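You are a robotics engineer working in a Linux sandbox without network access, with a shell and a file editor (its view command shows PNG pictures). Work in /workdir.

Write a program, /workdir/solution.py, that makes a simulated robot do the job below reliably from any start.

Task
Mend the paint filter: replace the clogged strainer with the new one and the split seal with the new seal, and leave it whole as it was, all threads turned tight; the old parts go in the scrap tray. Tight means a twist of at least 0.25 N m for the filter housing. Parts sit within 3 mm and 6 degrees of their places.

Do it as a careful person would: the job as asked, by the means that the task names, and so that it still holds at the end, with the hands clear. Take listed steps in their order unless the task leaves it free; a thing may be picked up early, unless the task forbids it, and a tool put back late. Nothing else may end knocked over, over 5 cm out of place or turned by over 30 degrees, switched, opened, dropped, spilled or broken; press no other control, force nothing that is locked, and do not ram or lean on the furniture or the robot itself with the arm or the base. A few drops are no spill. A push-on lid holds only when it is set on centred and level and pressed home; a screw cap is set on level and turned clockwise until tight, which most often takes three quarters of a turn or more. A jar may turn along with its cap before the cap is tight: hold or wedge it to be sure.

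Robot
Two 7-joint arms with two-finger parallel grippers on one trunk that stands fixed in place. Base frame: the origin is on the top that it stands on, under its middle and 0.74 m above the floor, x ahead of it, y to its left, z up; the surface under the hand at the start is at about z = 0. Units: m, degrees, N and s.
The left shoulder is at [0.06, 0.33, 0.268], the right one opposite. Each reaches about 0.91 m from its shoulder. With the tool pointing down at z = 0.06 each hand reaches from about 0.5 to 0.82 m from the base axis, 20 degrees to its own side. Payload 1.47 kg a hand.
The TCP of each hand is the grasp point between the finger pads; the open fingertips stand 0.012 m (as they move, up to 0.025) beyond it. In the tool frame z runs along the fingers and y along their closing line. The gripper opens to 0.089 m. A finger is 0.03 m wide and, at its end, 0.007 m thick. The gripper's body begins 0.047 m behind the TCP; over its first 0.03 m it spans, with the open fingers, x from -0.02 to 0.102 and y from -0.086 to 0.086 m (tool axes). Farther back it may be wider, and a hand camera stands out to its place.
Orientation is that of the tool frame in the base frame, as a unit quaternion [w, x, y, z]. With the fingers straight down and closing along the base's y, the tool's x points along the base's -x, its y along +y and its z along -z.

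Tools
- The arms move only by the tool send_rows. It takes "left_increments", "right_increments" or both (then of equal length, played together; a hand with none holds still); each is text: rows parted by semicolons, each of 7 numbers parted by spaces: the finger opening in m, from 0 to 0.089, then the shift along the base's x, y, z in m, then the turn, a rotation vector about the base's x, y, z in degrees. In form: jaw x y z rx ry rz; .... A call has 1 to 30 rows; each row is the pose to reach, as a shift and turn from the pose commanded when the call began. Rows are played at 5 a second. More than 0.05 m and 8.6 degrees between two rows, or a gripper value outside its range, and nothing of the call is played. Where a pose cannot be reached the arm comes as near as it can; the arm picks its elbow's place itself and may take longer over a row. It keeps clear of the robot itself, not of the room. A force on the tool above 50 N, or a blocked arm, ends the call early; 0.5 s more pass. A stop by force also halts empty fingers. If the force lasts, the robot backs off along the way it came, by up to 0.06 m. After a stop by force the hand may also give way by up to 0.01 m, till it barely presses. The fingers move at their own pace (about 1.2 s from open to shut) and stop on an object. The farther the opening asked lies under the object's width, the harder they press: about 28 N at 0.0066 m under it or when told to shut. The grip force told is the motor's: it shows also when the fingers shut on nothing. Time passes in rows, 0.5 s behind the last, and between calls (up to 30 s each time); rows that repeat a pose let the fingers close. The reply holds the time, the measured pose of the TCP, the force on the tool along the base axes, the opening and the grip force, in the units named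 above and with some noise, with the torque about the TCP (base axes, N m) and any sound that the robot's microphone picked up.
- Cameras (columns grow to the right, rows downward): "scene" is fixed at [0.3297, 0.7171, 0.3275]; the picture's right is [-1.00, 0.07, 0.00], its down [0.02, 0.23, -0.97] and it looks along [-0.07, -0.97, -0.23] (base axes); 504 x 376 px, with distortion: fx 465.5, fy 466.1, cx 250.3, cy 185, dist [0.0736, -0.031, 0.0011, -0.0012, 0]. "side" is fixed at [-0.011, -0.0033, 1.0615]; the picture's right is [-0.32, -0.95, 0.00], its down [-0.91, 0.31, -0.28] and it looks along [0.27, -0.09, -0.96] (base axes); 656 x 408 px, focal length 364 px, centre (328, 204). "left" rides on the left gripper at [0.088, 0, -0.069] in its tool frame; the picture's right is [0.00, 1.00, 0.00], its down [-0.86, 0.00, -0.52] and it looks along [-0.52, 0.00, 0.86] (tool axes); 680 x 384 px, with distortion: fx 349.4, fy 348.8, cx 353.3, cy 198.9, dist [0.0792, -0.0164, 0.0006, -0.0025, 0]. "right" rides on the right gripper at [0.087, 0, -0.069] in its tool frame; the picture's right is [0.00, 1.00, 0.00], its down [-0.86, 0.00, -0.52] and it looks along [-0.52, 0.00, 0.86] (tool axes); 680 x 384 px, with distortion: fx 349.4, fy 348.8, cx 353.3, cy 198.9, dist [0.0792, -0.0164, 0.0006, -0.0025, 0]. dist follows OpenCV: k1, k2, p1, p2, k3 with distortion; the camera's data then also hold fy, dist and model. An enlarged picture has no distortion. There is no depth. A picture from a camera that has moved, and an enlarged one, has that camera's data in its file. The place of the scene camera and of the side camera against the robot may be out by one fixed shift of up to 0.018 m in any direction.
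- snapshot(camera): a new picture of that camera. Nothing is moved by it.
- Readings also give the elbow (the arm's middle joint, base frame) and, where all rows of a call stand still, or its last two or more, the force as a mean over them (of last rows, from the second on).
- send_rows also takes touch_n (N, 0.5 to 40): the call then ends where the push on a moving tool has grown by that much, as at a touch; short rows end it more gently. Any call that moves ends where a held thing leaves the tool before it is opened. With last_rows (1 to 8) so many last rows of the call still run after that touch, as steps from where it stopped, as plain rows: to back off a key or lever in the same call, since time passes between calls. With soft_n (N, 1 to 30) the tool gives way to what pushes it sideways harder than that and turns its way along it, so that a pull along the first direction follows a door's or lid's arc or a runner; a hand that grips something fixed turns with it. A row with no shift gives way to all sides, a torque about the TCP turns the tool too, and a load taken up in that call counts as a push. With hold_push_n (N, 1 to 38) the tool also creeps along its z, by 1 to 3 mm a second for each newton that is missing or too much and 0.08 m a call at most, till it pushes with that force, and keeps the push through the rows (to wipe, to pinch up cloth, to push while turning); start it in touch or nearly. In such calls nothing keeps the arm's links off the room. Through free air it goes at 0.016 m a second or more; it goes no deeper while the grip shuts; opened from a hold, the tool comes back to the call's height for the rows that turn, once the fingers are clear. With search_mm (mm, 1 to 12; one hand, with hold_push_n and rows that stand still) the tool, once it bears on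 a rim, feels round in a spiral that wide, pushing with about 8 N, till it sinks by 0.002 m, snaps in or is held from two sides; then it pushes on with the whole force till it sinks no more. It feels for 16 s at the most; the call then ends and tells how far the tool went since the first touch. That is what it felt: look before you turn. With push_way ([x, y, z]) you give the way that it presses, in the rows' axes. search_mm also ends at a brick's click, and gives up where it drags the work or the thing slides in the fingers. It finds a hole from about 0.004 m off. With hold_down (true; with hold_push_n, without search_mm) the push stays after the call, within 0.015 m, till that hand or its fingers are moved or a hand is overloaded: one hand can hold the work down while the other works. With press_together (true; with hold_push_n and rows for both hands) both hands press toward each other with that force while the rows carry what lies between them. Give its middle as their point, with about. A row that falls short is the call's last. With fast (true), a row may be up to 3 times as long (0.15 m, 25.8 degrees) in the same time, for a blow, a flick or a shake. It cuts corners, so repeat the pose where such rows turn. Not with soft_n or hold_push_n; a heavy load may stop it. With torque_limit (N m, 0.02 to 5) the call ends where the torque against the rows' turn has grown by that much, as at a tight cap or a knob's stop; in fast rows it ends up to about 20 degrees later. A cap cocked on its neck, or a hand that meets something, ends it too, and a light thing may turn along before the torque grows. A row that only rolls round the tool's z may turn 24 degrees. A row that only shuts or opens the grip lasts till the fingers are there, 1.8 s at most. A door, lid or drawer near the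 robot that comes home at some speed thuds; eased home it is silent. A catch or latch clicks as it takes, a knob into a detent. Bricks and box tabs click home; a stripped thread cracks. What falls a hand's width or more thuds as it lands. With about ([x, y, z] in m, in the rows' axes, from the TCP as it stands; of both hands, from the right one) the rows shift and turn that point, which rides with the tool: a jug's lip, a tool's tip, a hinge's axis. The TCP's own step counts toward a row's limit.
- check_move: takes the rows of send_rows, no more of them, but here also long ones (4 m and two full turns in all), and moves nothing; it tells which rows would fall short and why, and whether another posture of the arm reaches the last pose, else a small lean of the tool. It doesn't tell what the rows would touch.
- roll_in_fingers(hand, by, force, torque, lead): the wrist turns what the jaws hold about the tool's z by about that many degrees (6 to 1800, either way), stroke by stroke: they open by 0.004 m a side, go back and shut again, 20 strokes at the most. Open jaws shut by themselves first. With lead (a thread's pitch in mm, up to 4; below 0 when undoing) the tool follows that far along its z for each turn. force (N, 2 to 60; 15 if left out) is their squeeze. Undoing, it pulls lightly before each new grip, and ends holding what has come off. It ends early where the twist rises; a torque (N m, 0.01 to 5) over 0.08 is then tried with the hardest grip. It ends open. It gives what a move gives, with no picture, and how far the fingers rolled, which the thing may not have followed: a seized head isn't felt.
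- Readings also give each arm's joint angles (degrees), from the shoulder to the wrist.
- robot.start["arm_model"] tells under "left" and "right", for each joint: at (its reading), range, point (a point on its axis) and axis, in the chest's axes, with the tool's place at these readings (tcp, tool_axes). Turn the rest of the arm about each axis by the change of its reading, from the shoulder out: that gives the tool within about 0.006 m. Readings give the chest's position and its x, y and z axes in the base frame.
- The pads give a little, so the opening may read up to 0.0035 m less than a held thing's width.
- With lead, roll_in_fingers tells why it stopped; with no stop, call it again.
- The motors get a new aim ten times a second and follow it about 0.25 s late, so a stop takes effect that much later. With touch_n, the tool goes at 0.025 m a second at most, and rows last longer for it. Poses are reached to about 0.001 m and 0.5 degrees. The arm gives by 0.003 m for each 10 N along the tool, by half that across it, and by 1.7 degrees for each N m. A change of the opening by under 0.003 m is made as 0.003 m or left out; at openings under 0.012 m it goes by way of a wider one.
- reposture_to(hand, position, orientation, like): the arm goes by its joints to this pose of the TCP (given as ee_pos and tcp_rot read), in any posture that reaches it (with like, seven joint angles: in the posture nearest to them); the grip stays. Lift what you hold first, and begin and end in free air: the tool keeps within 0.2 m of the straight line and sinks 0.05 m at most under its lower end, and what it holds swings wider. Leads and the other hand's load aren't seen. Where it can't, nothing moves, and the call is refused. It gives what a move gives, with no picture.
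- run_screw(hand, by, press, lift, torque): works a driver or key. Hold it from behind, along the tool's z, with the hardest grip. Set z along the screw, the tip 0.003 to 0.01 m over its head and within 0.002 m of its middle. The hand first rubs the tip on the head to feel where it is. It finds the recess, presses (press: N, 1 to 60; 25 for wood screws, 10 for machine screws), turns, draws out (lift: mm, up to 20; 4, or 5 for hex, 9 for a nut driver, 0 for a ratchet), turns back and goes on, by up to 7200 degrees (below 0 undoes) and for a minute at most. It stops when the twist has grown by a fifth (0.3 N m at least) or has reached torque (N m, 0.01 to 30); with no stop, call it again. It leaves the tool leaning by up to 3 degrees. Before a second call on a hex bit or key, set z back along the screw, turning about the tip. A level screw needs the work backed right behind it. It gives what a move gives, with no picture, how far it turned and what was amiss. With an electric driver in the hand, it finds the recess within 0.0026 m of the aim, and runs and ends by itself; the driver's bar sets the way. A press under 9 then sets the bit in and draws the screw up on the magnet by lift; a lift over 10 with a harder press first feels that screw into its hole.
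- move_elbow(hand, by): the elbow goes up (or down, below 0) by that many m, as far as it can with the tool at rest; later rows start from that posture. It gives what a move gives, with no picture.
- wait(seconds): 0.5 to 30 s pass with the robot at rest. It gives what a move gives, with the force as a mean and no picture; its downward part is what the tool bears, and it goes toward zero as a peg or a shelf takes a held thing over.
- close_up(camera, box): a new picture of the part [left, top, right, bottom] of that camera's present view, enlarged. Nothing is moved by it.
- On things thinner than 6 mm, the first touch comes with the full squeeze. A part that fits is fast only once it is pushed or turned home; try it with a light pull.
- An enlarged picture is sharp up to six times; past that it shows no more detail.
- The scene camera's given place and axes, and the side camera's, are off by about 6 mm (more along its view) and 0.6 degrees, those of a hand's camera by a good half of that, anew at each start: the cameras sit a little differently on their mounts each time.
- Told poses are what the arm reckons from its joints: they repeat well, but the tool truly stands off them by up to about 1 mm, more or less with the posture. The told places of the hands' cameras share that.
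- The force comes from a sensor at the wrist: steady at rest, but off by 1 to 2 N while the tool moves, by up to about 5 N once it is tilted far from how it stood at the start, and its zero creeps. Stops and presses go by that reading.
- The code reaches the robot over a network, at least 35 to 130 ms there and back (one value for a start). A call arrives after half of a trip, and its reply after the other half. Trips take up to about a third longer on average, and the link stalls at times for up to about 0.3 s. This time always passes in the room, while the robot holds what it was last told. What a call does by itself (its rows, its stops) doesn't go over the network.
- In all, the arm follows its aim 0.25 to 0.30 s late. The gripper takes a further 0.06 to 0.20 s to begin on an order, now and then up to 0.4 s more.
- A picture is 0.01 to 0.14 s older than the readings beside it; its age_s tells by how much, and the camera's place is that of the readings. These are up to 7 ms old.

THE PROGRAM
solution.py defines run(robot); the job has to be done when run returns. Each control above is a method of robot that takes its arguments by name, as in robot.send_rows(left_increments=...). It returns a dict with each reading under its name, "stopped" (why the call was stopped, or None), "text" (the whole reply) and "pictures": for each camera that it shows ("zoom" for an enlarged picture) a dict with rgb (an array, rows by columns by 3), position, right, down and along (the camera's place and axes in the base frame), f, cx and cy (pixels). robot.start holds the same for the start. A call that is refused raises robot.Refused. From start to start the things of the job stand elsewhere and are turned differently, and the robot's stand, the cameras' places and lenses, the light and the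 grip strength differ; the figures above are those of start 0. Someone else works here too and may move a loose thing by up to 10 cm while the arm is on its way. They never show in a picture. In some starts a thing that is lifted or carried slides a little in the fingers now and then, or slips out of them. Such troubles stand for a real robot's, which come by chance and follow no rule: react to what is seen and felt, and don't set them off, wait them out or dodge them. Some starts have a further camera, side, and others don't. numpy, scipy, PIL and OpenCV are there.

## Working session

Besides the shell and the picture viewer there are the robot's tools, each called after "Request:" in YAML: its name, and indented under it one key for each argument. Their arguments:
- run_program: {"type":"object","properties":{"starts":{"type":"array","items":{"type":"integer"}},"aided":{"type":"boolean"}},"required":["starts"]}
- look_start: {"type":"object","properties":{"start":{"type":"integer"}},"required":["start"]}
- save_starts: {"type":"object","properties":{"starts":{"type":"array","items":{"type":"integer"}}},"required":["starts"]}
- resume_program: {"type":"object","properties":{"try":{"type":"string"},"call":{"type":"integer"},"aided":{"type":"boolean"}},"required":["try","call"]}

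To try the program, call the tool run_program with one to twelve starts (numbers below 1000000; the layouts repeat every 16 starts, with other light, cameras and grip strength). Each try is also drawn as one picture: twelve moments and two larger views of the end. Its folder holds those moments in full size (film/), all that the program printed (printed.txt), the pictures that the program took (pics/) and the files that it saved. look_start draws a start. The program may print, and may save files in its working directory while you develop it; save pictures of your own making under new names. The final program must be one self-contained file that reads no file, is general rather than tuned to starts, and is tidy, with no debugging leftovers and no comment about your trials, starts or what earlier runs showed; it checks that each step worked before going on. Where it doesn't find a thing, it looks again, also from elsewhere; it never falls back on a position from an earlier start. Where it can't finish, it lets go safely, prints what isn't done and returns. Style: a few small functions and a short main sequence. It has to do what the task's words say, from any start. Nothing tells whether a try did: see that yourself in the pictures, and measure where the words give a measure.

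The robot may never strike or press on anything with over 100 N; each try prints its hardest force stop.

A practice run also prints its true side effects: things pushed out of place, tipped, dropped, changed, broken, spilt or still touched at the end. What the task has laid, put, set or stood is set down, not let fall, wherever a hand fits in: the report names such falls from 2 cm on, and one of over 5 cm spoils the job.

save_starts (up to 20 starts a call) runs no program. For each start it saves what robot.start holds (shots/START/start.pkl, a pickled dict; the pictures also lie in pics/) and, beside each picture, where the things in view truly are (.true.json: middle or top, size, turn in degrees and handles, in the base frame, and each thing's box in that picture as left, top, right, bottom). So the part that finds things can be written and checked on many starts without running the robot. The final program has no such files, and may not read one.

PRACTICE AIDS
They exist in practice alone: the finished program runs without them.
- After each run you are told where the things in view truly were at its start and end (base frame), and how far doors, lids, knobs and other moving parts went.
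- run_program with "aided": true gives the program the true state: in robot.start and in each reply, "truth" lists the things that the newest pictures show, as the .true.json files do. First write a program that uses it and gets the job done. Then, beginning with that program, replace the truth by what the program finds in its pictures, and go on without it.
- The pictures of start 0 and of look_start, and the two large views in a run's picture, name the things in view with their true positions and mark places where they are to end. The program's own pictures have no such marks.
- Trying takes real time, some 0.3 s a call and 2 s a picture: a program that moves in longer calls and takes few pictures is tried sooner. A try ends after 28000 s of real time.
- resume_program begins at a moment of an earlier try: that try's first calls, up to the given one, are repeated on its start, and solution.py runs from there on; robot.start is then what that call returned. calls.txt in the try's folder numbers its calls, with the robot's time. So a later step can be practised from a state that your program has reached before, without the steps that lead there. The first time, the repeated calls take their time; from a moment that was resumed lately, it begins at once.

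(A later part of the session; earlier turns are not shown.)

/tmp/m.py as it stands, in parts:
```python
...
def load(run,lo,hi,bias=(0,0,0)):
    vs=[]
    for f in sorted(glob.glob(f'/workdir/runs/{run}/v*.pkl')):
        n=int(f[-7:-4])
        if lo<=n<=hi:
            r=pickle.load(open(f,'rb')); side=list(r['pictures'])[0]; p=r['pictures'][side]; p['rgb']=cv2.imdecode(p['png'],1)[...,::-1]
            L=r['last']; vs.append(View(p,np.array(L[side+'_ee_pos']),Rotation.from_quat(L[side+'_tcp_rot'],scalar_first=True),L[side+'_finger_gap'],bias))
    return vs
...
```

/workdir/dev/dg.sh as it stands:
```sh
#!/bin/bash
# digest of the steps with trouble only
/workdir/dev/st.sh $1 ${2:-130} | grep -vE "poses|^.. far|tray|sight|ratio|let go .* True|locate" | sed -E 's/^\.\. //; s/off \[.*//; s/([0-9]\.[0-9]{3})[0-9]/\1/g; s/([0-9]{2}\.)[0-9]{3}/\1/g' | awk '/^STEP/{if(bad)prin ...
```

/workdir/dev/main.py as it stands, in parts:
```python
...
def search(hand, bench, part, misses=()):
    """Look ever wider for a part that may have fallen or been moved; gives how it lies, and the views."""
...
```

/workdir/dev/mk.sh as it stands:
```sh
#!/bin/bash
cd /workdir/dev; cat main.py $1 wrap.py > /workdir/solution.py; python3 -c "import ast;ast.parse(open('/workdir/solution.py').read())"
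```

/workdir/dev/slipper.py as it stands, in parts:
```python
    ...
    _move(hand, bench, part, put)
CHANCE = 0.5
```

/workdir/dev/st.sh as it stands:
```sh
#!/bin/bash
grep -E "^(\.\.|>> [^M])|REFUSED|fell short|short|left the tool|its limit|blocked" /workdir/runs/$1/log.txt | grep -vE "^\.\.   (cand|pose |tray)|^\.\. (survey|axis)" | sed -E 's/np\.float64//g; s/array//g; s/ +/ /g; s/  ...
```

```bash
cd /workdir; dev/mk.sh slipper.py; sed -i 's/^CHANCE = 0.5/CHANCE = 0.35/' solution.py; rm -rf runs/04[3-9]_start120/pics runs/05[0-2]_start120/pics
```

```text
(no output)
```

Request:
run_program:
  starts: [144,145,146,147,149,152,154,157]
  aided: true

```text
start 144: the program ran to its end; ended at 1457 s after 676 calls; force stops 0; side effects: none; picture: runs/054_start144/film.png
truly, at the start (base frame, m): new seal middle [0.158, -0.12, 0.005], turned -99.0 degrees; new strainer middle [0.338, -0.218, 0.035], turned -60.0 degrees; filter housing middle [0.25, -0.22, 0.117], turned -90.0 degrees; split seal middle [0.25, -0.22, 0.056], turned -90.0 degrees; scrap tray top [0.16, 0.12, 0.004], turned -90.0 degrees; leaflet middle [0.538, 0.039, 0.133], turned -93.0 degrees
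truly, at the end (base frame, m): new seal middle [0.251, -0.22, 0.056], turned -132.0 degrees; new strainer middle [0.251, -0.22, 0.106], turned -127.0 degrees; filter housing middle [0.25, -0.22, 0.117], turned -64.0 degrees; clogged strainer middle [0.195, 0.164, 0.039], turned -142.0 degrees; split seal middle [0.159, 0.084, 0.009], turned 22.0 degrees; scrap tray top [0.16, 0.12, 0.004], turned -90.0 degrees
The housing is tight: its twist rose to 0.5 N m after 1079 degrees.

start 145: the program ran to its end; ended at 1572 s after 666 calls; force stops 0; side effects: none; picture: runs/054_start145/film.png
truly, at the start (base frame, m): new seal middle [0.585, -0.059, 0.005], turned 26.0 degrees; new strainer middle [0.349, 0.003, 0.035], turned -29.0 degrees; filter housing middle [0.57, 0.05, 0.117], turned 0.0 degrees; split seal middle [0.57, 0.05, 0.056], turned 0.0 degrees; scrap tray top [0.23, -0.04, 0.004], turned 0.0 degrees
truly, at the end (base frame, m): new seal middle [0.571, 0.05, 0.056], turned -54.0 degrees; new strainer middle [0.57, 0.05, 0.106], turned 130.0 degrees; filter housing middle [0.57, 0.05, 0.117], turned -178.0 degrees; clogged strainer middle [0.18, -0.007, 0.039], turned 61.0 degrees; split seal middle [0.263, -0.04, 0.009], turned 128.0 degrees; scrap tray top [0.23, -0.04, 0.004], turned 0.0 degrees; leaflet middle [0.721, 0.194, 0.235], turned -36.0 degrees
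The housing is tight: its twist rose to 0.5 N m after 1071 degrees.

start 146: the program ran to its end; ended at 850 s after 480 calls; force stops 0; side effects: none; picture: runs/054_start146/film.png
truly, at the start (base frame, m): new seal middle [0.456, 0.297, 0.005], turned 96.0 degrees; new strainer middle [0.476, 0.183, 0.035], turned -28.0 degrees; filter housing middle [0.375, 0.092, 0.117], turned -135.0 degrees; split seal middle [0.375, 0.092, 0.056], turned -135.0 degrees; scrap tray top [0.551, 0.396, 0.004], turned -135.0 degrees
truly, at the end (base frame, m): filter core middle [0.375, 0.092, 0.104], turned -135.0 degrees; new seal middle [0.456, 0.297, 0.005], turned 96.0 degrees; new strainer middle [0.476, 0.183, 0.035], turned -28.0 degrees; filter retainer middle [0.311, 0.058, 0.014], turned -61.0 degrees; filter housing middle [0.28, 0.229, 0.057], turned -15.0 degrees; clogged strainer middle [0.375, 0.092, 0.106], turned -135.0 degrees; split seal middle [0.375, 0.092, 0.056], turned -135.0 degrees; scrap tray top [0.551, 0.396, 0.004], turned -135.0 degrees
Stopped: the retainer could not be put in its place. Not done: park the retainer, scrap the clogged strainer, park the core, scrap the split seal, insert the new seal, insert the core, insert the new strainer, insert the retainer, screw on the housing.

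start 147: the program ran to its end; ended at 1398 s after 629 calls; force stops 0; side effects: pf old seal was dropped, not set down; picture: runs/054_start147/film.png
truly, at the start (base frame, m): new seal middle [0.283, -0.075, 0.005], turned -53.0 degrees; new strainer middle [0.157, -0.093, 0.035], turned -43.0 degrees; filter housing middle [0.25, -0.22, 0.117], turned -90.0 degrees; split seal middle [0.25, -0.22, 0.056], turned -90.0 degrees; scrap tray top [0.16, 0.12, 0.004], turned -90.0 degrees; leaflet middle [0.496, -0.028, 0.133], turned -89.0 degrees; scrap tray middle [0.16, 0.12, 0.018], turned -90.0 degrees
truly, at the end (base frame, m): 
The housing is tight: its twist rose to 0.5 N m after 1080 degrees.

start 149: the program ran to its end; ended at 858 s after 354 calls; force stops 0; side effects: none; picture: runs/054_start149/film.png
truly, at the start (base frame, m): new seal middle [0.282, 0.211, 0.005], turned -27.0 degrees; new strainer middle [0.528, 0.148, 0.035], turned -92.0 degrees; filter housing middle [0.375, 0.092, 0.117], turned -135.0 degrees; split seal middle [0.375, 0.092, 0.056], turned -135.0 degrees; scrap tray top [0.424, 0.398, 0.004], turned -25.0 degrees; scrap tray middle [0.424, 0.398, 0.018], turned -25.0 degrees; leaflet middle [0.645, 0.071, 0.133], turned -134.0 degrees
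truly, at the end (base frame, m): new seal middle [0.376, 0.094, 0.056], turned -46.0 degrees; new strainer middle [0.376, 0.093, 0.106], turned -132.0 degrees; filter housing middle [0.375, 0.092, 0.117], turned -27.0 degrees; clogged strainer middle [0.369, 0.388, 0.039], turned -156.0 degrees; split seal middle [0.453, 0.384, 0.009], turned 11.0 degrees; scrap tray top [0.424, 0.398, 0.004], turned -25.0 degrees; leaflet middle [0.645, 0.071, 0.133], turned -134.0 degrees
The housing is tight: its twist rose to 0.5 N m after 1070 degrees.

start 152: the program ran to its end; ended at 2327 s after 1144 calls; force stops 0; side effects: pf old mesh was dropped, not set down; picture: runs/054_start152/film.png
truly, at the start (base frame, m): new seal middle [0.45, 0.015, 0.005], turned -160.0 degrees; new strainer middle [0.423, 0.266, 0.035], turned 136.0 degrees; filter housing middle [0.375, 0.092, 0.117], turned -135.0 degrees; split seal middle [0.375, 0.092, 0.056], turned -135.0 degrees; scrap tray top [0.541, 0.207, 0.004], turned -31.0 degrees; leaflet middle [0.712, 0.062, 0.133], turned -133.0 degrees; scrap tray middle [0.541, 0.207, 0.018], turned -31.0 degrees
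truly, at the end (base frame, m): new seal middle [0.375, 0.092, 0.056], turned 30.0 degrees; new strainer middle [0.375, 0.092, 0.106], turned 39.0 degrees; filter housing middle [0.375, 0.092, 0.117], turned 56.0 degrees; clogged strainer middle [0.599, 0.209, 0.039], turned 175.0 degrees; split seal middle [0.511, 0.226, 0.009], turned -31.0 degrees; scrap tray top [0.541, 0.207, 0.004], turned -31.0 degrees
The housing is tight: its twist rose to 0.5 N m after 1080 degrees.

start 154: the program ran to its end; ended at 648 s after 522 calls; force stops 0; side effects: pf old mesh was dropped, not set down; picture: runs/054_start154/film.png
truly, at the start (base frame, m): new seal middle [0.219, -0.035, 0.005], turned 63.0 degrees; new strainer middle [0.319, -0.189, 0.035], turned 66.0 degrees; filter housing middle [0.25, -0.22, 0.117], turned -90.0 degrees; split seal middle [0.25, -0.22, 0.056], turned -90.0 degrees; scrap tray top [0.16, 0.12, 0.004], turned -90.0 degrees; leaflet middle [0.509, -0.142, 0.133], turned -85.0 degrees; scrap tray middle [0.16, 0.12, 0.018], turned -90.0 degrees
truly, at the end (base frame, m): filter core middle [0.39, -0.2, 0.008], turned 29.0 degrees; new seal middle [0.219, -0.035, 0.005], turned 63.0 degrees; new strainer middle [0.331, -0.138, 0.013], turned -7.0 degrees; filter retainer middle [0.481, 0.191, 0.011], turned 13.0 degrees; filter housing middle [0.341, 0.15, 0.057], turned 5.0 degrees; clogged strainer middle [0.191, 0.165, 0.039], turned -1.0 degrees; split seal middle [0.25, -0.22, 0.056], turned -90.0 degrees; scrap tray top [0.16, 0.12, 0.004], turned -90.0 degrees; leaflet middle [0.509, -0.142, 0.133], turned -85.0 degrees
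Stopped: the place of the core is out of reach. Not done: park the core, scrap the split seal, insert the new seal, insert the core, insert the new strainer, insert the retainer, screw on the housing.

start 157: the program ran to its end; ended at 3496 s after 2071 calls; force stops 0; side effects: none; picture: runs/054_start157/film.png
truly, at the start (base frame, m): new seal middle [0.374, 0.039, 0.005], turned -134.0 degrees; new strainer middle [0.607, -0.044, 0.035], turned -73.0 degrees; filter housing middle [0.57, 0.05, 0.117], turned 0.0 degrees; split seal middle [0.57, 0.05, 0.056], turned 0.0 degrees; scrap tray top [0.385, -0.113, 0.004], turned -24.0 degrees; leaflet middle [0.488, 0.335, 0.133], turned -3.0 degrees; scrap tray middle [0.385, -0.113, 0.018], turned -24.0 degrees
truly, at the end (base frame, m): filter core middle [0.861, 0.235, 0.008], turned -154.0 degrees; new seal middle [0.571, 0.051, 0.056], turned -124.0 degrees; new strainer middle [0.607, -0.044, 0.035], turned -73.0 degrees; filter retainer middle [0.221, -0.01, 0.011], turned -36.0 degrees; filter housing middle [0.261, 0.11, 0.057], turned -142.0 degrees; clogged strainer middle [0.412, -0.162, 0.039], turned -85.0 degrees; split seal middle [0.346, -0.108, 0.009], turned -98.0 degrees; scrap tray top [0.38, -0.119, 0.004], turned -20.0 degrees
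Stopped: the core was not found. Not done: insert the core, insert the new strainer, insert the retainer, screw on the housing.
```

```bash
cd /workdir; grep -c INJECTED runs/054_*/log.txt; grep -c caught runs/054_*/log.txt; dev/dg.sh 054_start146 150 | grep -v detour | cut -c1-170 | head -50
```

```text
runs/054_start144/log.txt:2
runs/054_start145/log.txt:2
runs/054_start146/log.txt:1
runs/054_start147/log.txt:5
runs/054_start149/log.txt:0
runs/054_start152/log.txt:5
runs/054_start154/log.txt:2
runs/054_start157/log.txt:2
runs/054_start144/log.txt:0
runs/054_start145/log.txt:0
runs/054_start146/log.txt:0
runs/054_start147/log.txt:0
runs/054_start149/log.txt:0
runs/054_start152/log.txt:0
runs/054_start154/log.txt:0
runs/054_start157/log.txt:0
STEP retainer park G
INJECTED [0.254 0.028 0.226]
near retainer 0.449 [0.313 0.060 0.019] 91. -151. T[0.311, 0.058, 0.014]t90
grasp retainer False 
near retainer 0.446 [0.313 0.06 0.020] 91. -152. T[0.311, 0.058, 0.014]t90
grasp retainer False 
near retainer 0.449 [0.313 0.059 0.020] 91. -153. T[0.311, 0.058, 0.014]t90
grasp retainer False 
near retainer 0.467 [0.313 0.06 0.019 ] 91. -153. T[0.311, 0.058, 0.014]t90
grasp retainer False 
near retainer 0.45 [0.313 0.060 0.019] 91. -153. T[0.311, 0.058, 0.014]t90
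grasp retainer False 
near retainer 0.444 [0.313 0.060 0.019] 91. -151. T[0.311, 0.058, 0.014]t90
grasp retainer False 
near retainer 0.442 [0.313 0.060 0.019] 91. -152. T[0.311, 0.058, 0.014]t90
grasp retainer False 
near retainer 0.445 [0.313 0.060 0.019] 91. -154. T[0.311, 0.058, 0.014]t90
grasp retainer False 
near retainer 0.447 [0.313 0.060 0.020] 92. -152. T[0.311, 0.058, 0.014]t90
grasp retainer False 
near retainer 0.436 [0.313 0.059 0.019] 92. -151. T[0.311, 0.058, 0.014]t90
grasp retainer False 
near retainer 0.451 [0.313 0.059 0.019] 91. -151. T[0.311, 0.058, 0.014]t90
grasp retainer False 
near retainer 0.457 [0.313 0.060 0.020] 91. -152. T[0.311, 0.058, 0.014]t90
grasp retainer False 
near retainer 0.458 [0.313 0.060 0.019] 91. -153. T[0.311, 0.058, 0.014]t90
grasp retainer False 
>> Stopped: the retainer could not be put in its place. Not done: park the retainer, scrap the clogged strainer, park the core, scrap the split seal, 
```

```bash
cd /workdir; dev/dg.sh 054_start154 150 | grep -v detour | cut -c1-170 | uniq | tail -32; echo; dev/dg.sh 054_start157 150 | grep -v detour | cut -c1-170 | tail -32
```

```text
#487 reposture_to {'hand': 'left', 'position': [0.2850000000000036, -0.0199999999999935, 0.2900000000000004], 'like': [57.0037116212, -12.9
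#488 reposture_to {'hand': 'left', 'position': [0.300000000000004, 0.0150000000000068, 0.2900000000000004], 'like': [52.78907308255, -15.20
#489 reposture_to {'hand': 'left', 'position': [0.315000000000004, 0.035000000000007, 0.2900000000000004], 'like': [49.56454776404, -17.840
#490 reposture_to {'hand': 'left', 'position': [0.2850000000000036, -0.1599999999999948, 0.2900000000000004], 'like': [65.1194312528, 11.83
#491 reposture_to {'hand': 'left', 'position': [0.2850000000000036, -0.1349999999999945, 0.2900000000000004], 'like': [64.0387863362, 7.403232
#492 reposture_to {'hand': 'left', 'position': [0.2800000000000036, -0.0499999999999938, 0.2900000000000004], 'like': [59.9863138235, -7.61642
#493 reposture_to {'hand': 'left', 'position': [0.2850000000000036, -0.0199999999999935, 0.2900000000000004], 'like': [57.0037116212, -12.9
#494 reposture_to {'hand': 'left', 'position': [0.300000000000004, 0.0150000000000068, 0.2900000000000004], 'like': [52.78907308255, -15.20
#495 reposture_to {'hand': 'left', 'position': [0.315000000000004, 0.035000000000007, 0.2900000000000004], 'like': [49.99230273926, -17.516
#496 reposture_to {'hand': 'left', 'position': [0.2850000000000036, -0.1599999999999948, 0.2900000000000004], 'like': [65.1194312528, 11.83
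#497 reposture_to {'hand': 'left', 'position': [0.2850000000000036, -0.1349999999999945, 0.2900000000000004], 'like': [64.0387863362, 7.403232
#498 reposture_to {'hand': 'left', 'position': [0.2800000000000036, -0.1099999999999943, 0.2900000000000004], 'like': [63.2626972387, 2.558579
#499 reposture_to {'hand': 'left', 'position': [0.2800000000000036, -0.0999999999999942, 0.2900000000000004], 'like': [62.26113421994, 0.82767
#500 reposture_to {'hand': 'left', 'position': [0.2800000000000036, -0.0499999999999938, 0.2900000000000004], 'like': [59.31315573386, -7.6269
#501 reposture_to {'hand': 'left', 'position': [0.2850000000000036, -0.1599999999999948, 0.2900000000000004], 'like': [65.1194312528, 11.83
#502 reposture_to {'hand': 'left', 'position': [0.2800000000000036, -0.0999999999999942, 0.2900000000000004], 'like': [62.26113421994, 0.82767
#503 reposture_to {'hand': 'left', 'position': [0.350000000000004, 0.0700000000000073, 0.2900000000000004], 'like': [41.27311224454, -17.36
#504 reposture_to {'hand': 'left', 'position': [0.3800000000000045, 0.1050000000000076, 0.2900000000000004], 'like': [35.5294875676, -16.31
#505 reposture_to {'hand': 'left', 'position': [0.415000000000005, 0.160000000000008, 0.2900000000000004], 'like': [25.75791760095, -16.314
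#506 reposture_to {'hand': 'left', 'position': [0.455000000000005, 0.1850000000000083, 0.2900000000000004], 'like': [20.72801996016, -11.75
#507 reposture_to {'hand': 'left', 'position': [0.2850000000000036, -0.1599999999999948, 0.2900000000000004], 'like': [65.1194312528, 11.83
#508 reposture_to {'hand': 'left', 'position': [0.2800000000000036, -0.0999999999999942, 0.2900000000000004], 'like': [62.26113421994, 0.82767
#509 reposture_to {'hand': 'left', 'position': [0.340000000000004, 0.0600000000000072, 0.2900000000000004], 'like': [43.2992020563, -17.245
#510 reposture_to {'hand': 'left', 'position': [0.3750000000000044, 0.1000000000000075, 0.2900000000000004], 'like': [36.8782339293, -17.93
#511 reposture_to {'hand': 'left', 'position': [0.3900000000000046, 0.1300000000000078, 0.2900000000000004], 'like': [31.07790767822, -17.2
#512 reposture_to {'hand': 'left', 'position': [0.420000000000005, 0.1700000000000082, 0.2900000000000004], 'like': [23.22872213306, -16.95
#513 reposture_to {'hand': 'left', 'position': [0.2850000000000036, -0.1599999999999948, 0.2900000000000004], 'like': [65.1194312528, 11.83
#514 reposture_to {'hand': 'left', 'position': [0.2850000000000036, -0.1599999999999948, 0.2900000000000004], 'like': [65.1194312528, 11.83
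#515 reposture_to {'hand': 'left', 'position': [0.2850000000000036, -0.1349999999999945, 0.2900000000000004], 'like': [64.0387863362, 7.403232
#516 reposture_to {'hand': 'left', 'position': [0.2850000000000036, -0.1349999999999945, 0.2900000000000004], 'like': [64.0387863362, 7.403232
#517 reposture_to {'hand': 'left', 'position': [0.2800000000000036, -0.1099999999999943, 0.2900000000000004], 'like': [63.71522007384, 2.53248
>> Stopped: the place of the core is out of reach. Not done: park the core, scrap the split seal, insert the new seal, insert the core, insert the new

near core 0.258 [0.854 0.228 0.024 ] 69. 134. T[0.861, 0.235, 0.008]t90
#1431 t=2475.2 send_rows ['0.0890 0.0000 0.0000 0.2000 0.1251 -0.1021 -0.1972 /22'] p=[0.703, 0.11, 0.257] F=[0.3, 0.3, 0.7] Tz=0.01 gap=0.08
near core 0.042 [0.573 0.052 0.086] 18. 16. T[0.861, 0.235, 0.008]t90
near core 0.044 [0.640 0.094 0.031] 59. -96. T[0.861, 0.235, 0.008]t90
#1509 t=2601.4 send_rows ['0.0890 0.0000 0.0000 0.2000 0.1198 -0.1097 0.1825 /22'] p=[0.629, 0.060, 0.359] F=[0.5, -0.1, 1.3] Tz=0.0 gap=0.0
near core 0.039 [0.561 0.003 0.016] 79. -1.203 T[0.861, 0.235, 0.008]t90?
near core 0.255 [0.853 0.228 0.023] 70. 135. T[0.861, 0.235, 0.008]t90
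weak core 0.039 [0.561 0.003 0.016]
grasp core False 
near core 0.058 [ 0.456 -0.151 0.007] 89. 69. T[0.861, 0.235, 0.008]t90?
#1632 t=2808.6 send_rows ['0.0890 0.0000 0.0000 0.1990 0.0000 -0.0000 -0.0915 /21'] p=[0.458, -0.154, 0.363] F=[0.1, 0.2, 0.4] Tz=0.01 gap=0
near core 0.250 [0.850 0.211 0.034] 52. 164. T[0.861, 0.235, 0.008]t90
#1671 t=2869.4 send_rows ['0.0890 0.0000 0.0000 0.1990 0.1022 0.1252 -0.0837 /21'] p=[0.703, 0.110, 0.256] F=[0.3, 0.3, 0.5] Tz=0.0 gap=0.08
near core 0.044 [0.573 0.057 0.090] 24. 58. T[0.861, 0.235, 0.008]t90
near core 0.043 [0.634 0.06 0.046] 21. 129. T[0.861, 0.235, 0.008]t90
#1749 t=2992.8 send_rows ['0.0890 0.0000 0.0000 0.1990 0.0045 -0.1142 -0.0469 /21'] p=[0.629, 0.060, 0.360] F=[0.1, 0.2, 0.3] Tz=0.0 gap=0.08
near core 0.043 [0.640 0.097 0.032] 57. -90. T[0.861, 0.235, 0.008]t90
#1788 t=3051.1 send_rows ['0.0890 0.0000 0.0000 0.2000 0.1228 -0.1058 -0.1063 /22'] p=[0.659, 0.095, 0.335] F=[0.3, 0.4, 0.5] Tz=0.01 gap=0.
near core 0.042 [0.267 0.087 0.047] 4.726 153. T[0.861, 0.235, 0.008]t90?
weak core 0.250 [0.850 0.211 0.034]
grasp core False 
near core 0.056 [ 0.456 -0.151 0.007] 89. 69. T[0.861, 0.235, 0.008]t90?
#1875 t=3200.0 send_rows ['0.0890 0.0000 0.0000 0.2000 -0.0203 -0.1123 0.1399 /22'] p=[0.454, -0.154, 0.368] F=[0.9, 0.6, 1.0] Tz=0.01 gap=0
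near core 0.260 [0.857 0.231 0.019] 74. 129. T[0.861, 0.235, 0.008]t90
#1914 t=3255.9 send_rows ['0.0890 0.0000 0.0000 0.2000 0.0115 -0.1147 -0.0837 /21'] p=[0.703, 0.110, 0.259] F=[0.8, 0.3, 0.9] Tz=0.01 gap=0.
near core 0.043 [0.573 0.053 0.085] 19. 37. T[0.861, 0.235, 0.008]t90
near core 0.047 [0.634 0.061 0.048] 20. 127. T[0.861, 0.235, 0.008]t90
#1992 t=3376.9 send_rows ['0.0890 0.0000 0.0000 0.2000 0.1194 -0.1095 -0.0824 /22'] p=[0.634, 0.060, 0.353] F=[1.1, 0.3, 1.1] Tz=0.02 gap=0.
near core 0.038 [0.632 0.054 0.046] 15. 136. T[0.861, 0.235, 0.008]t90
#2031 t=3437.6 send_rows ['0.0890 0.0000 0.0000 0.2000 0.0080 -0.1149 0.0075 /22'] p=[0.659, 0.095, 0.336] F=[0.6, 0.2, 1.4] Tz=0.01 gap=0.0
near core 0.034 [0.562 0.004 0.016] 79. -0.165 T[0.861, 0.235, 0.008]t90
>> Stopped: the core was not found. Not done: insert the core, insert the new strainer, insert the retainer, screw on the housing.
```

```bash
cd /workdir; L=runs/054_start154/log.txt; grep -nE "STEP|INJECTED|REFUSED|^.. grasp|^.. near|MOVED (new|filter core)" $L | cut -c1-150 | awk '/REFUSED/{n++; if(n>3) next} {print}' | tail -30; grep -E "REFUSED" $L | sed -E 's/.*REFUSED//' | sed -E 's/[0-9.]+/N/g' | sort | uniq -c | cut -c1-400; n=$(grep -n REFUSED $L | head -1 | cut -d: -f1); sed -n "$((n-8)),$((n))p" $L | sed -E 's/([0-9]\.[0-9]{3})[0-9]+/\1/g' | cut -c1-420
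```

```text
698:#488 reposture_to {'hand': 'left', 'position': [0.3000000000000004, 0.01500000000000068, 0.29000000000000004], 'like': [52.679178907308255, -15.93
699:#489 reposture_to {'hand': 'left', 'position': [0.3150000000000004, 0.0350000000000007, 0.29000000000000004], 'like': [49.148556454776404, -17.145
701:#490 reposture_to {'hand': 'left', 'position': [0.28500000000000036, -0.15999999999999948, 0.29000000000000004], 'like': [65.32041194312528, 11.97
703:#491 reposture_to {'hand': 'left', 'position': [0.28500000000000036, -0.13499999999999945, 0.29000000000000004], 'like': [64.16300387863362, 7.403
705:#492 reposture_to {'hand': 'left', 'position': [0.28000000000000036, -0.04999999999999938, 0.29000000000000004], 'like': [59.91449863138235, -7.61
707:#493 reposture_to {'hand': 'left', 'position': [0.28500000000000036, -0.01999999999999935, 0.29000000000000004], 'like': [57.24770037116212, -12.0
709:#494 reposture_to {'hand': 'left', 'position': [0.3000000000000004, 0.01500000000000068, 0.29000000000000004], 'like': [52.679178907308255, -15.93
710:#495 reposture_to {'hand': 'left', 'position': [0.3150000000000004, 0.0350000000000007, 0.29000000000000004], 'like': [49.152099230273926, -17.142
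712:#496 reposture_to {'hand': 'left', 'position': [0.28500000000000036, -0.15999999999999948, 0.29000000000000004], 'like': [65.32041194312528, 11.97
714:#497 reposture_to {'hand': 'left', 'position': [0.28500000000000036, -0.13499999999999945, 0.29000000000000004], 'like': [64.16300387863362, 7.403
716:#498 reposture_to {'hand': 'left', 'position': [0.28000000000000036, -0.10999999999999943, 0.29000000000000004], 'like': [63.41862626972387, 2.558
718:#499 reposture_to {'hand': 'left', 'position': [0.28000000000000036, -0.09999999999999942, 0.29000000000000004], 'like': [62.888026113421994, 0.82
719:#500 reposture_to {'hand': 'left', 'position': [0.28000000000000036, -0.04999999999999938, 0.29000000000000004], 'like': [59.906231315573386, -7.6
721:#501 reposture_to {'hand': 'left', 'position': [0.28500000000000036, -0.15999999999999948, 0.29000000000000004], 'like': [65.32041194312528, 11.97
723:#502 reposture_to {'hand': 'left', 'position': [0.28000000000000036, -0.09999999999999942, 0.29000000000000004], 'like': [62.888026113421994, 0.82
725:#503 reposture_to {'hand': 'left', 'position': [0.3500000000000004, 0.07000000000000073, 0.29000000000000004], 'like': [41.862727311224454, -17.20
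727:#504 reposture_to {'hand': 'left', 'position': [0.38000000000000045, 0.10500000000000076, 0.29000000000000004], 'like': [35.09825294875676, -16.87
729:#505 reposture_to {'hand': 'left', 'position': [0.4150000000000005, 0.1600000000000008, 0.29000000000000004], 'like': [25.576875791760095, -16.397
730:#506 reposture_to {'hand': 'left', 'position': [0.4550000000000005, 0.18500000000000083, 0.29000000000000004], 'like': [20.138772801996016, -11.13
732:#507 reposture_to {'hand': 'left', 'position': [0.28500000000000036, -0.15999999999999948, 0.29000000000000004], 'like': [65.32041194312528, 11.97
734:#508 reposture_to {'hand': 'left', 'position': [0.28000000000000036, -0.09999999999999942, 0.29000000000000004], 'like': [62.888026113421994, 0.82
736:#509 reposture_to {'hand': 'left', 'position': [0.3400000000000004, 0.06000000000000072, 0.29000000000000004], 'like': [43.94282992020563, -17.306
738:#510 reposture_to {'hand': 'left', 'position': [0.37500000000000044, 0.10000000000000075, 0.29000000000000004], 'like': [36.12138782339293, -17.09
740:#511 reposture_to {'hand': 'left', 'position': [0.39000000000000046, 0.13000000000000078, 0.29000000000000004], 'like': [31.205407790767822, -17.9
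741:#512 reposture_to {'hand': 'left', 'position': [0.4200000000000005, 0.17000000000000082, 0.29000000000000004], 'like': [23.944022872213306, -16.33
743:#513 reposture_to {'hand': 'left', 'position': [0.28500000000000036, -0.15999999999999948, 0.29000000000000004], 'like': [65.32041194312528, 11.97
745:#514 reposture_to {'hand': 'left', 'position': [0.28500000000000036, -0.15999999999999948, 0.29000000000000004], 'like': [65.32041194312528, 11.97
747:#515 reposture_to {'hand': 'left', 'position': [0.28500000000000036, -0.13499999999999945, 0.29000000000000004], 'like': [64.16300387863362, 7.403
749:#516 reposture_to {'hand': 'left', 'position': [0.28500000000000036, -0.13499999999999945, 0.29000000000000004], 'like': [64.16300387863362, 7.403
750:#517 reposture_to {'hand': 'left', 'position': [0.28000000000000036, -0.10999999999999943, 0.29000000000000004], 'like': [63.422871522007384, 2.53
    223  it found no way there; nothing moved
#290 t=588.3 send_rows ['0.032 0.000 0.000 -0.043 -0.077 0.183 -0.001 /10', 6] p=[0.367, -0.158, 0.039] F=[0.1, -1.3, 0.6] Tz=0.04 gap=0.032 g=0.1 q=[80, 31, -20, 117, 150, 13, -142] 
#291 t=590.1 send_rows ['0.032 -0.000 -0.000 -0.008 0.323 -0.351 -0.003 /6', 6] p=[0.366, -0.159, 0.030] F=[0.3, -1.4, 0.3] Tz=0.04 gap=0.032 g=0.1 q=[82, 32, -22, 117, 152, 14, -144] 
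#292 t=591.9 send_rows ['0.000 0.000 0.000 0.000 0.000 0.000 0.000 /3'] p=[0.366, -0.159, 0.030] F=[0.4, -1.3, 0.4] Tz=0.03 gap=0.016 g=27.9 q=[82, 32, -22, 117, 152, 14, -144] 
.. grasp core True off [-0.368  0.054  0.322] F [1.224 0.270 0.661 ]
.. tip core 44 0.030 1.204
#293 t=595.9 send_rows ['0.000 0.000 0.000 0.030 -0.023 0.273 -0.023 /17', 7] p=[0.367, -0.158, 0.06] F=[0.2, -1.2, 0.2] Tz=0.04 gap=0.016 g=28.2 q=[80, 28, -19, 117, 147, 10, -140] 
#294 t=601.5 send_rows ['0.000 0.000 0.000 0.230 -0.155 -0.364 0.055 /25'] p=[0.366, -0.158, 0.290] F=[0.6, -1.1, 0.2] Tz=0.0 gap=0.016 g=27.9 q=[-1, 26, 81, 102, 122, -37, -136] 
.. detour [ 0.366 -0.158  0.290] [ 0.366 -0.158] [0.040] [ 0.285 -0.16   0.29 ] [0.52 0.28 0.29]
#295 reposture_to {'hand': 'left', 'position': [0.285, -0.159, 0.290], 'like': [65.320, 11.978, 0.0, 91.902, -0.000, 76.122, -136.405], 'orientation': [-1.154e-17, -0.188, -0.982, -6.013e-17]} REFUSED it found no way there; nothing moved
```

```bash
cd /workdir; L=runs/054_start146/log.txt; grep -B2 -E "^.. grasp retainer False" $L | sed -E 's/([0-9]\.[0-9]{3})[0-9]+/\1/g; s/0\.000/0/g' | cut -c1-230 | head -28; ls runs/054_start146/pics | tail -8
```

```text
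#166 t=273.5 send_rows ['0.044 -0 -0 -0.137 0.269 -0.021 0.287 /28', 6] p=[0.300, 0.052, 0.082] F=[0.5, -0.9, -0.7] Tz=0.08 gap=0.043 g=0.0 q=[60, -1, 2, 148, -45, 45, -52] 
#167 t=275.8 send_rows ['0.044 0 0 -0.043 -0.158 -0.101 -0.311 /10', 6] p=[0.301, 0.053, 0.053] F=[-0.5, -0.4, 0.4] Tz=0.08 gap=0.043 g=0.1 q=[59, 4, 2, 148, -51, 40, -47] stopped in row 9 (left hand): the force on the tool change
.. grasp retainer False off [ 0.234  0.443 22.146] F [ 0.344 -0.110 -0.662]
--
#192 t=321.0 send_rows ['0.044 -0 -0 -0.137 0.066 0.001 -0.354 /28', 6] p=[0.298, 0.052, 0.082] F=[0.8, -1.7, -0.5] Tz=0.2 gap=0.043 g=0.1 q=[68, 4, 3, 145, -57, 57, 143] 
#193 t=323.4 send_rows ['0.044 0 -0 -0.044 0.009 -0.057 0.124 /10', 6] p=[0.298, 0.051, 0.049] F=[0.6, -1.8, -0.1] Tz=0.18 gap=0.044 g=0.3 q=[68, 10, 3, 144, -61, 54, 149] stopped in row 9 (left hand): the force on the tool change
.. grasp retainer False off [-0.163 -0.430 19.376] F [-0.287  1.872 -0.142]
--
#218 t=367.6 send_rows ['0.044 0 0 -0.139 0.028 0.017 0.075 /28', 6] p=[0.304, 0.055, 0.080] F=[0.4, -0.7, -0.5] Tz=0.03 gap=0.043 g=0.1 q=[52, -4, 2, 150, -26, 34, -77] 
#219 t=369.7 send_rows ['0.044 -0 -0 -0.039 -0.148 -0.025 -0.284 /9', 6] p=[0.302, 0.054, 0.054] F=[-0.5, -0.6, 2.0] Tz=0.03 gap=0.043 g=0.1 q=[51, 0, 2, 151, -31, 30, -73] stopped in row 8 (left hand): the force on the tool chang
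.. grasp retainer False off [-0.544 -0.580 22.066] F [ 0.174 -0.311 -2.117]
--
#243 t=416.6 send_rows ['0.044 -0 0 -0.136 0.085 0.137 0.025 /28', 6] p=[0.305, 0.056, 0.083] F=[0.5, -0.3, -0.4] Tz=-0.01 gap=0.043 g=0.0 q=[49, -4, -1, 149, 0, 36, -105] 
#244 t=418.7 send_rows ['0.044 0 -0 -0.043 -0.137 0.085 0.025 /10', 6] p=[0.306, 0.055, 0.058] F=[-0.3, 0.5, 1.3] Tz=0.0 gap=0.043 g=0.1 q=[49, 0, -1, 150, 0, 30, -105] stopped in row 8 (left hand): the force on the tool changed b
.. grasp retainer False off [ 0.321 -0.908 26.890] F [ 0.041  0.583 -1.299]
--
#269 t=463.4 send_rows ['0.044 0 0 -0.137 0.163 -0.047 0.324 /28', 6] p=[0.298, 0.053, 0.083] F=[0.7, -1.8, -0.7] Tz=0.2 gap=0.043 g=0.1 q=[68, 4, 3, 146, -57, 56, 143] 
#270 t=465.9 send_rows ['0.044 -0 -0 -0.044 -0.312 -0.223 -0.274 /10', 6] p=[0.297, 0.052, 0.048] F=[-1.1, -1.8, 0.6] Tz=0.18 gap=0.043 g=0.1 q=[68, 10, 3, 145, -62, 53, 149] stopped in row 9 (left hand): the force on the tool cha
.. grasp retainer False off [-0.101  -0.803 18.576] F [-0.842  1.126 -1.682]
--
#295 t=510.0 send_rows ['0.044 -0 0 -0.137 -0.114 0.138 0.119 /28', 6] p=[0.300, 0.053, 0.082] F=[0.6, -1.2, -0.8] Tz=0.1 gap=0.044 g=0.1 q=[60, -2, 3, 148, -46, 44, -52] 
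#296 t=512.3 send_rows ['0.044 -0 0 -0.043 -0.114 0.138 0.119 /10', 6] p=[0.300, 0.053, 0.051] F=[-0.8, -1.0, 0.5] Tz=0.08 gap=0.044 g=0.1 q=[59, 4, 3, 148, -51, 41, -47] stopped in row 9 (left hand): the force on the tool changed
.. grasp retainer False off [-0.365  0.192 20.946] F [ 0.772 -0.490 -1.025]
--
#321 t=557.0 send_rows ['0.044 0 0 -0.137 0.103 -0.096 -0.189 /28', 6] p=[0.300, 0.053, 0.082] F=[0.7, -1.1, -0.9] Tz=0.1 gap=0.043 g=0.1 q=[58, -2, 4, 148, -46, 44, 127] 
#322 t=559.4 send_rows ['0.044 -0 0 -0.043 0.025 -0.115 -0.325 /10', 6] p=[0.299, 0.054, 0.051] F=[0.3, -1.1, 0.0] Tz=0.1 gap=0.043 g=0.1 q=[57, 4, 4, 148, -52, 40, 134] stopped in row 9 (left hand): the force on the tool changed 
.. grasp retainer False off [-0.624  0.097 20.846] F [-0.213   1.113 -0.120]
--
512_left.json
512_left.png
515_left.json
515_left.png
518_left.json
518_left.png
521_left.json
521_left.png
```

```bash
cd /workdir; L=runs/054_start154/log.txt; n=$(grep -n REFUSED $L | head -1 | cut -d: -f1); sed -n "$((n-16)),$((n-8))p" $L | sed -E 's/([0-9]\.[0-9]{3})[0-9]+/\1/g; s/0\.000/0/g' | cut -c1-380; head -$n $L | grep -E "STEP|INJECTED|^.. grasp|^.. near" | cut -c1-130 | tail -12; python3 - <<'E'
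import pickle
r=pickle.load(open('/workdir/runs/054_start154/v000.pkl','rb'))
print(r['arm_model']['left']['range'])
E
```

```text
#285 snap left
..   pose core [ 0.389  -0.199  0.    ] [ 0.389 -0.199  0.009 ] [ 0.478 -0.877  0.024] 0.436
..   cand core [ 0.389 -0.199  0.    ] 0.101 0.155 4
.. near core 0.436 [ 0.389 -0.199  0.009 ] 88.609 -61.378 T[0.391, -0.2, 0.008]t90
#286 t=576.4 reposture_to ['left', [0.285, -0.159, 0.22], [65.316, 13.575, 0.0, 101.288, 2.878e-05, 65.138, -3.529], [5.050e-17, 0.824, -0.565, -3.461e-17]] p=[0.284, -0.16, 0.220] F=[-0.5, 0.0, -0.1] Tz=-0.01 gap=0.088 g=0.1 q=[63, 14, 2, 101, 0, 65, -3] 
#287 t=578.5 reposture_to ['left', [0.367, -0.159, 0.22], [64.624, 4.656, 0.0, 132.309, 50.129, -2.989, -47.784], [0.195, 0.794, -0.471, 0.329]] p=[0.367, -0.159, 0.220] F=[0.3, -1.0, 0.4] Tz=0.02 gap=0.088 g=0.0 q=[59, 4, 5, 133, 45, -3, -44] 
#288 t=579.5 send_rows ['0.032 -0 0 -0 -0.117 -0.213 0.178 /2'] p=[0.366, -0.158, 0.219] F=[0.0, -1.2, 0.6] Tz=0.05 gap=0.035 g=1.6 q=[58, 5, 6, 133, 48, -4, -46] 
#289 t=585.7 send_rows ['0.032 0 -0 -0.136 -0.023 0.273 -0.023 /28', 6] p=[0.367, -0.159, 0.081] F=[0.2, -1.2, 0.5] Tz=0.03 gap=0.032 g=0.0 q=[80, 25, -19, 117, 145, 8, -139] 
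#290 t=588.3 send_rows ['0.032 0 0 -0.043 -0.077 0.183 -0.001 /10', 6] p=[0.367, -0.158, 0.039] F=[0.1, -1.3, 0.6] Tz=0.04 gap=0.032 g=0.1 q=[80, 31, -20, 117, 150, 13, -142] 
.. STEP clogged strainer scrap
.. grasp clogged strainer True off [-0.0441  0.3323 -0.4   ] F [-0.2426  0.2005 -0.4012]
.. INJECTED [0.1923 0.165  0.2636]
.. near clogged strainer 0.5053 [0.1928 0.1649 0.035 ] 0.0 0.0 T[0.193, 0.164, 0.039]t0
.. grasp clogged strainer True off [ 0.2737 -0.0022 -0.1164] F [-0.5503  0.3948 -0.267 ]
.. near clogged strainer 0.5275 [0.5394 0.2947 0.035 ] 0.0 0.0 T[0.54, 0.294, 0.035]t0
.. grasp clogged strainer True off [ 0.0802  0.2335 -0.2   ] F [ 0.0008  0.4144 -0.2972]
.. STEP core park
.. grasp core True off [ 0.2559 -0.3677 -0.2   ] F [ 0.8629 -0.2302 -0.3039]
.. INJECTED [ 0.2478 -0.2203  0.1933]
.. near core 0.4364 [ 0.3894 -0.1996  0.009 ] 88.609 -61.3786 T[0.391, -0.2, 0.008]t90
.. grasp core True off [-0.3687  0.0542  0.3222] F [1.2247 0.2704 0.661 ]
[[-175.0, 175.0], [-116.0, 118.0], [-175.0, 175.0], [-3.0, 181.0], [-175.0, 175.0], [-95.0, 178.0], [-175.0, 175.0]]
```

View /workdir/runs/054_start146/pics/521_left.png

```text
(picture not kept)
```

```bash
cd /workdir; python3 - <<'E'
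import glob,re,numpy as np
rows=[];qs=[]
for f in glob.glob('runs/*/log.txt'):
    for l in open(f):
        m=re.search(r"reposture_to \['left', \[[^]]*\], \[([^]]*)\]",l)
        if m:
            try: rows.append([float(x) for x in m.group(1).split(',')])
            except: pass
        m=re.search(r"send_rows.* q=\[([^]]*)\]",l)
        if m: qs.append([float(x) for x in m.group(1).split(',')]+[hash(f)%1000003])
a=np.array([r for r in rows if len(r)==7]); q=np.array(qs); print(a.shape,q.shape)
for n,x in (('like',a),('rows',q)):
    print(n,'q6',np.histogram(x[:,5],[-100,-20,0,5,10,15,20,25,30,40,200])[0])
    print(n,'|q5|',np.histogram(abs(x[:,4]),[0,10,50,70,80,90,100,110,120,140,180])[0])
x=a[abs(a[:,4])>100]; print(np.round(x[::max(1,len(x)//12)]))
print(len(set(q[q[:,5]<12,-1])),len(set(q[:,-1])))
E
```

```text
(13917, 7) (20878, 8)
like q6 [    0     1     0     1     0     1     0     1     5 13908]
like |q5| [13696   152    40    25     4     0     0     0     0     0]
rows q6 [    5     3     3     7    57    46   415   481  2696 17165]
rows |q5| [18469  1826   289   155   112    13     0     2     5     7]
[]
7 140
```

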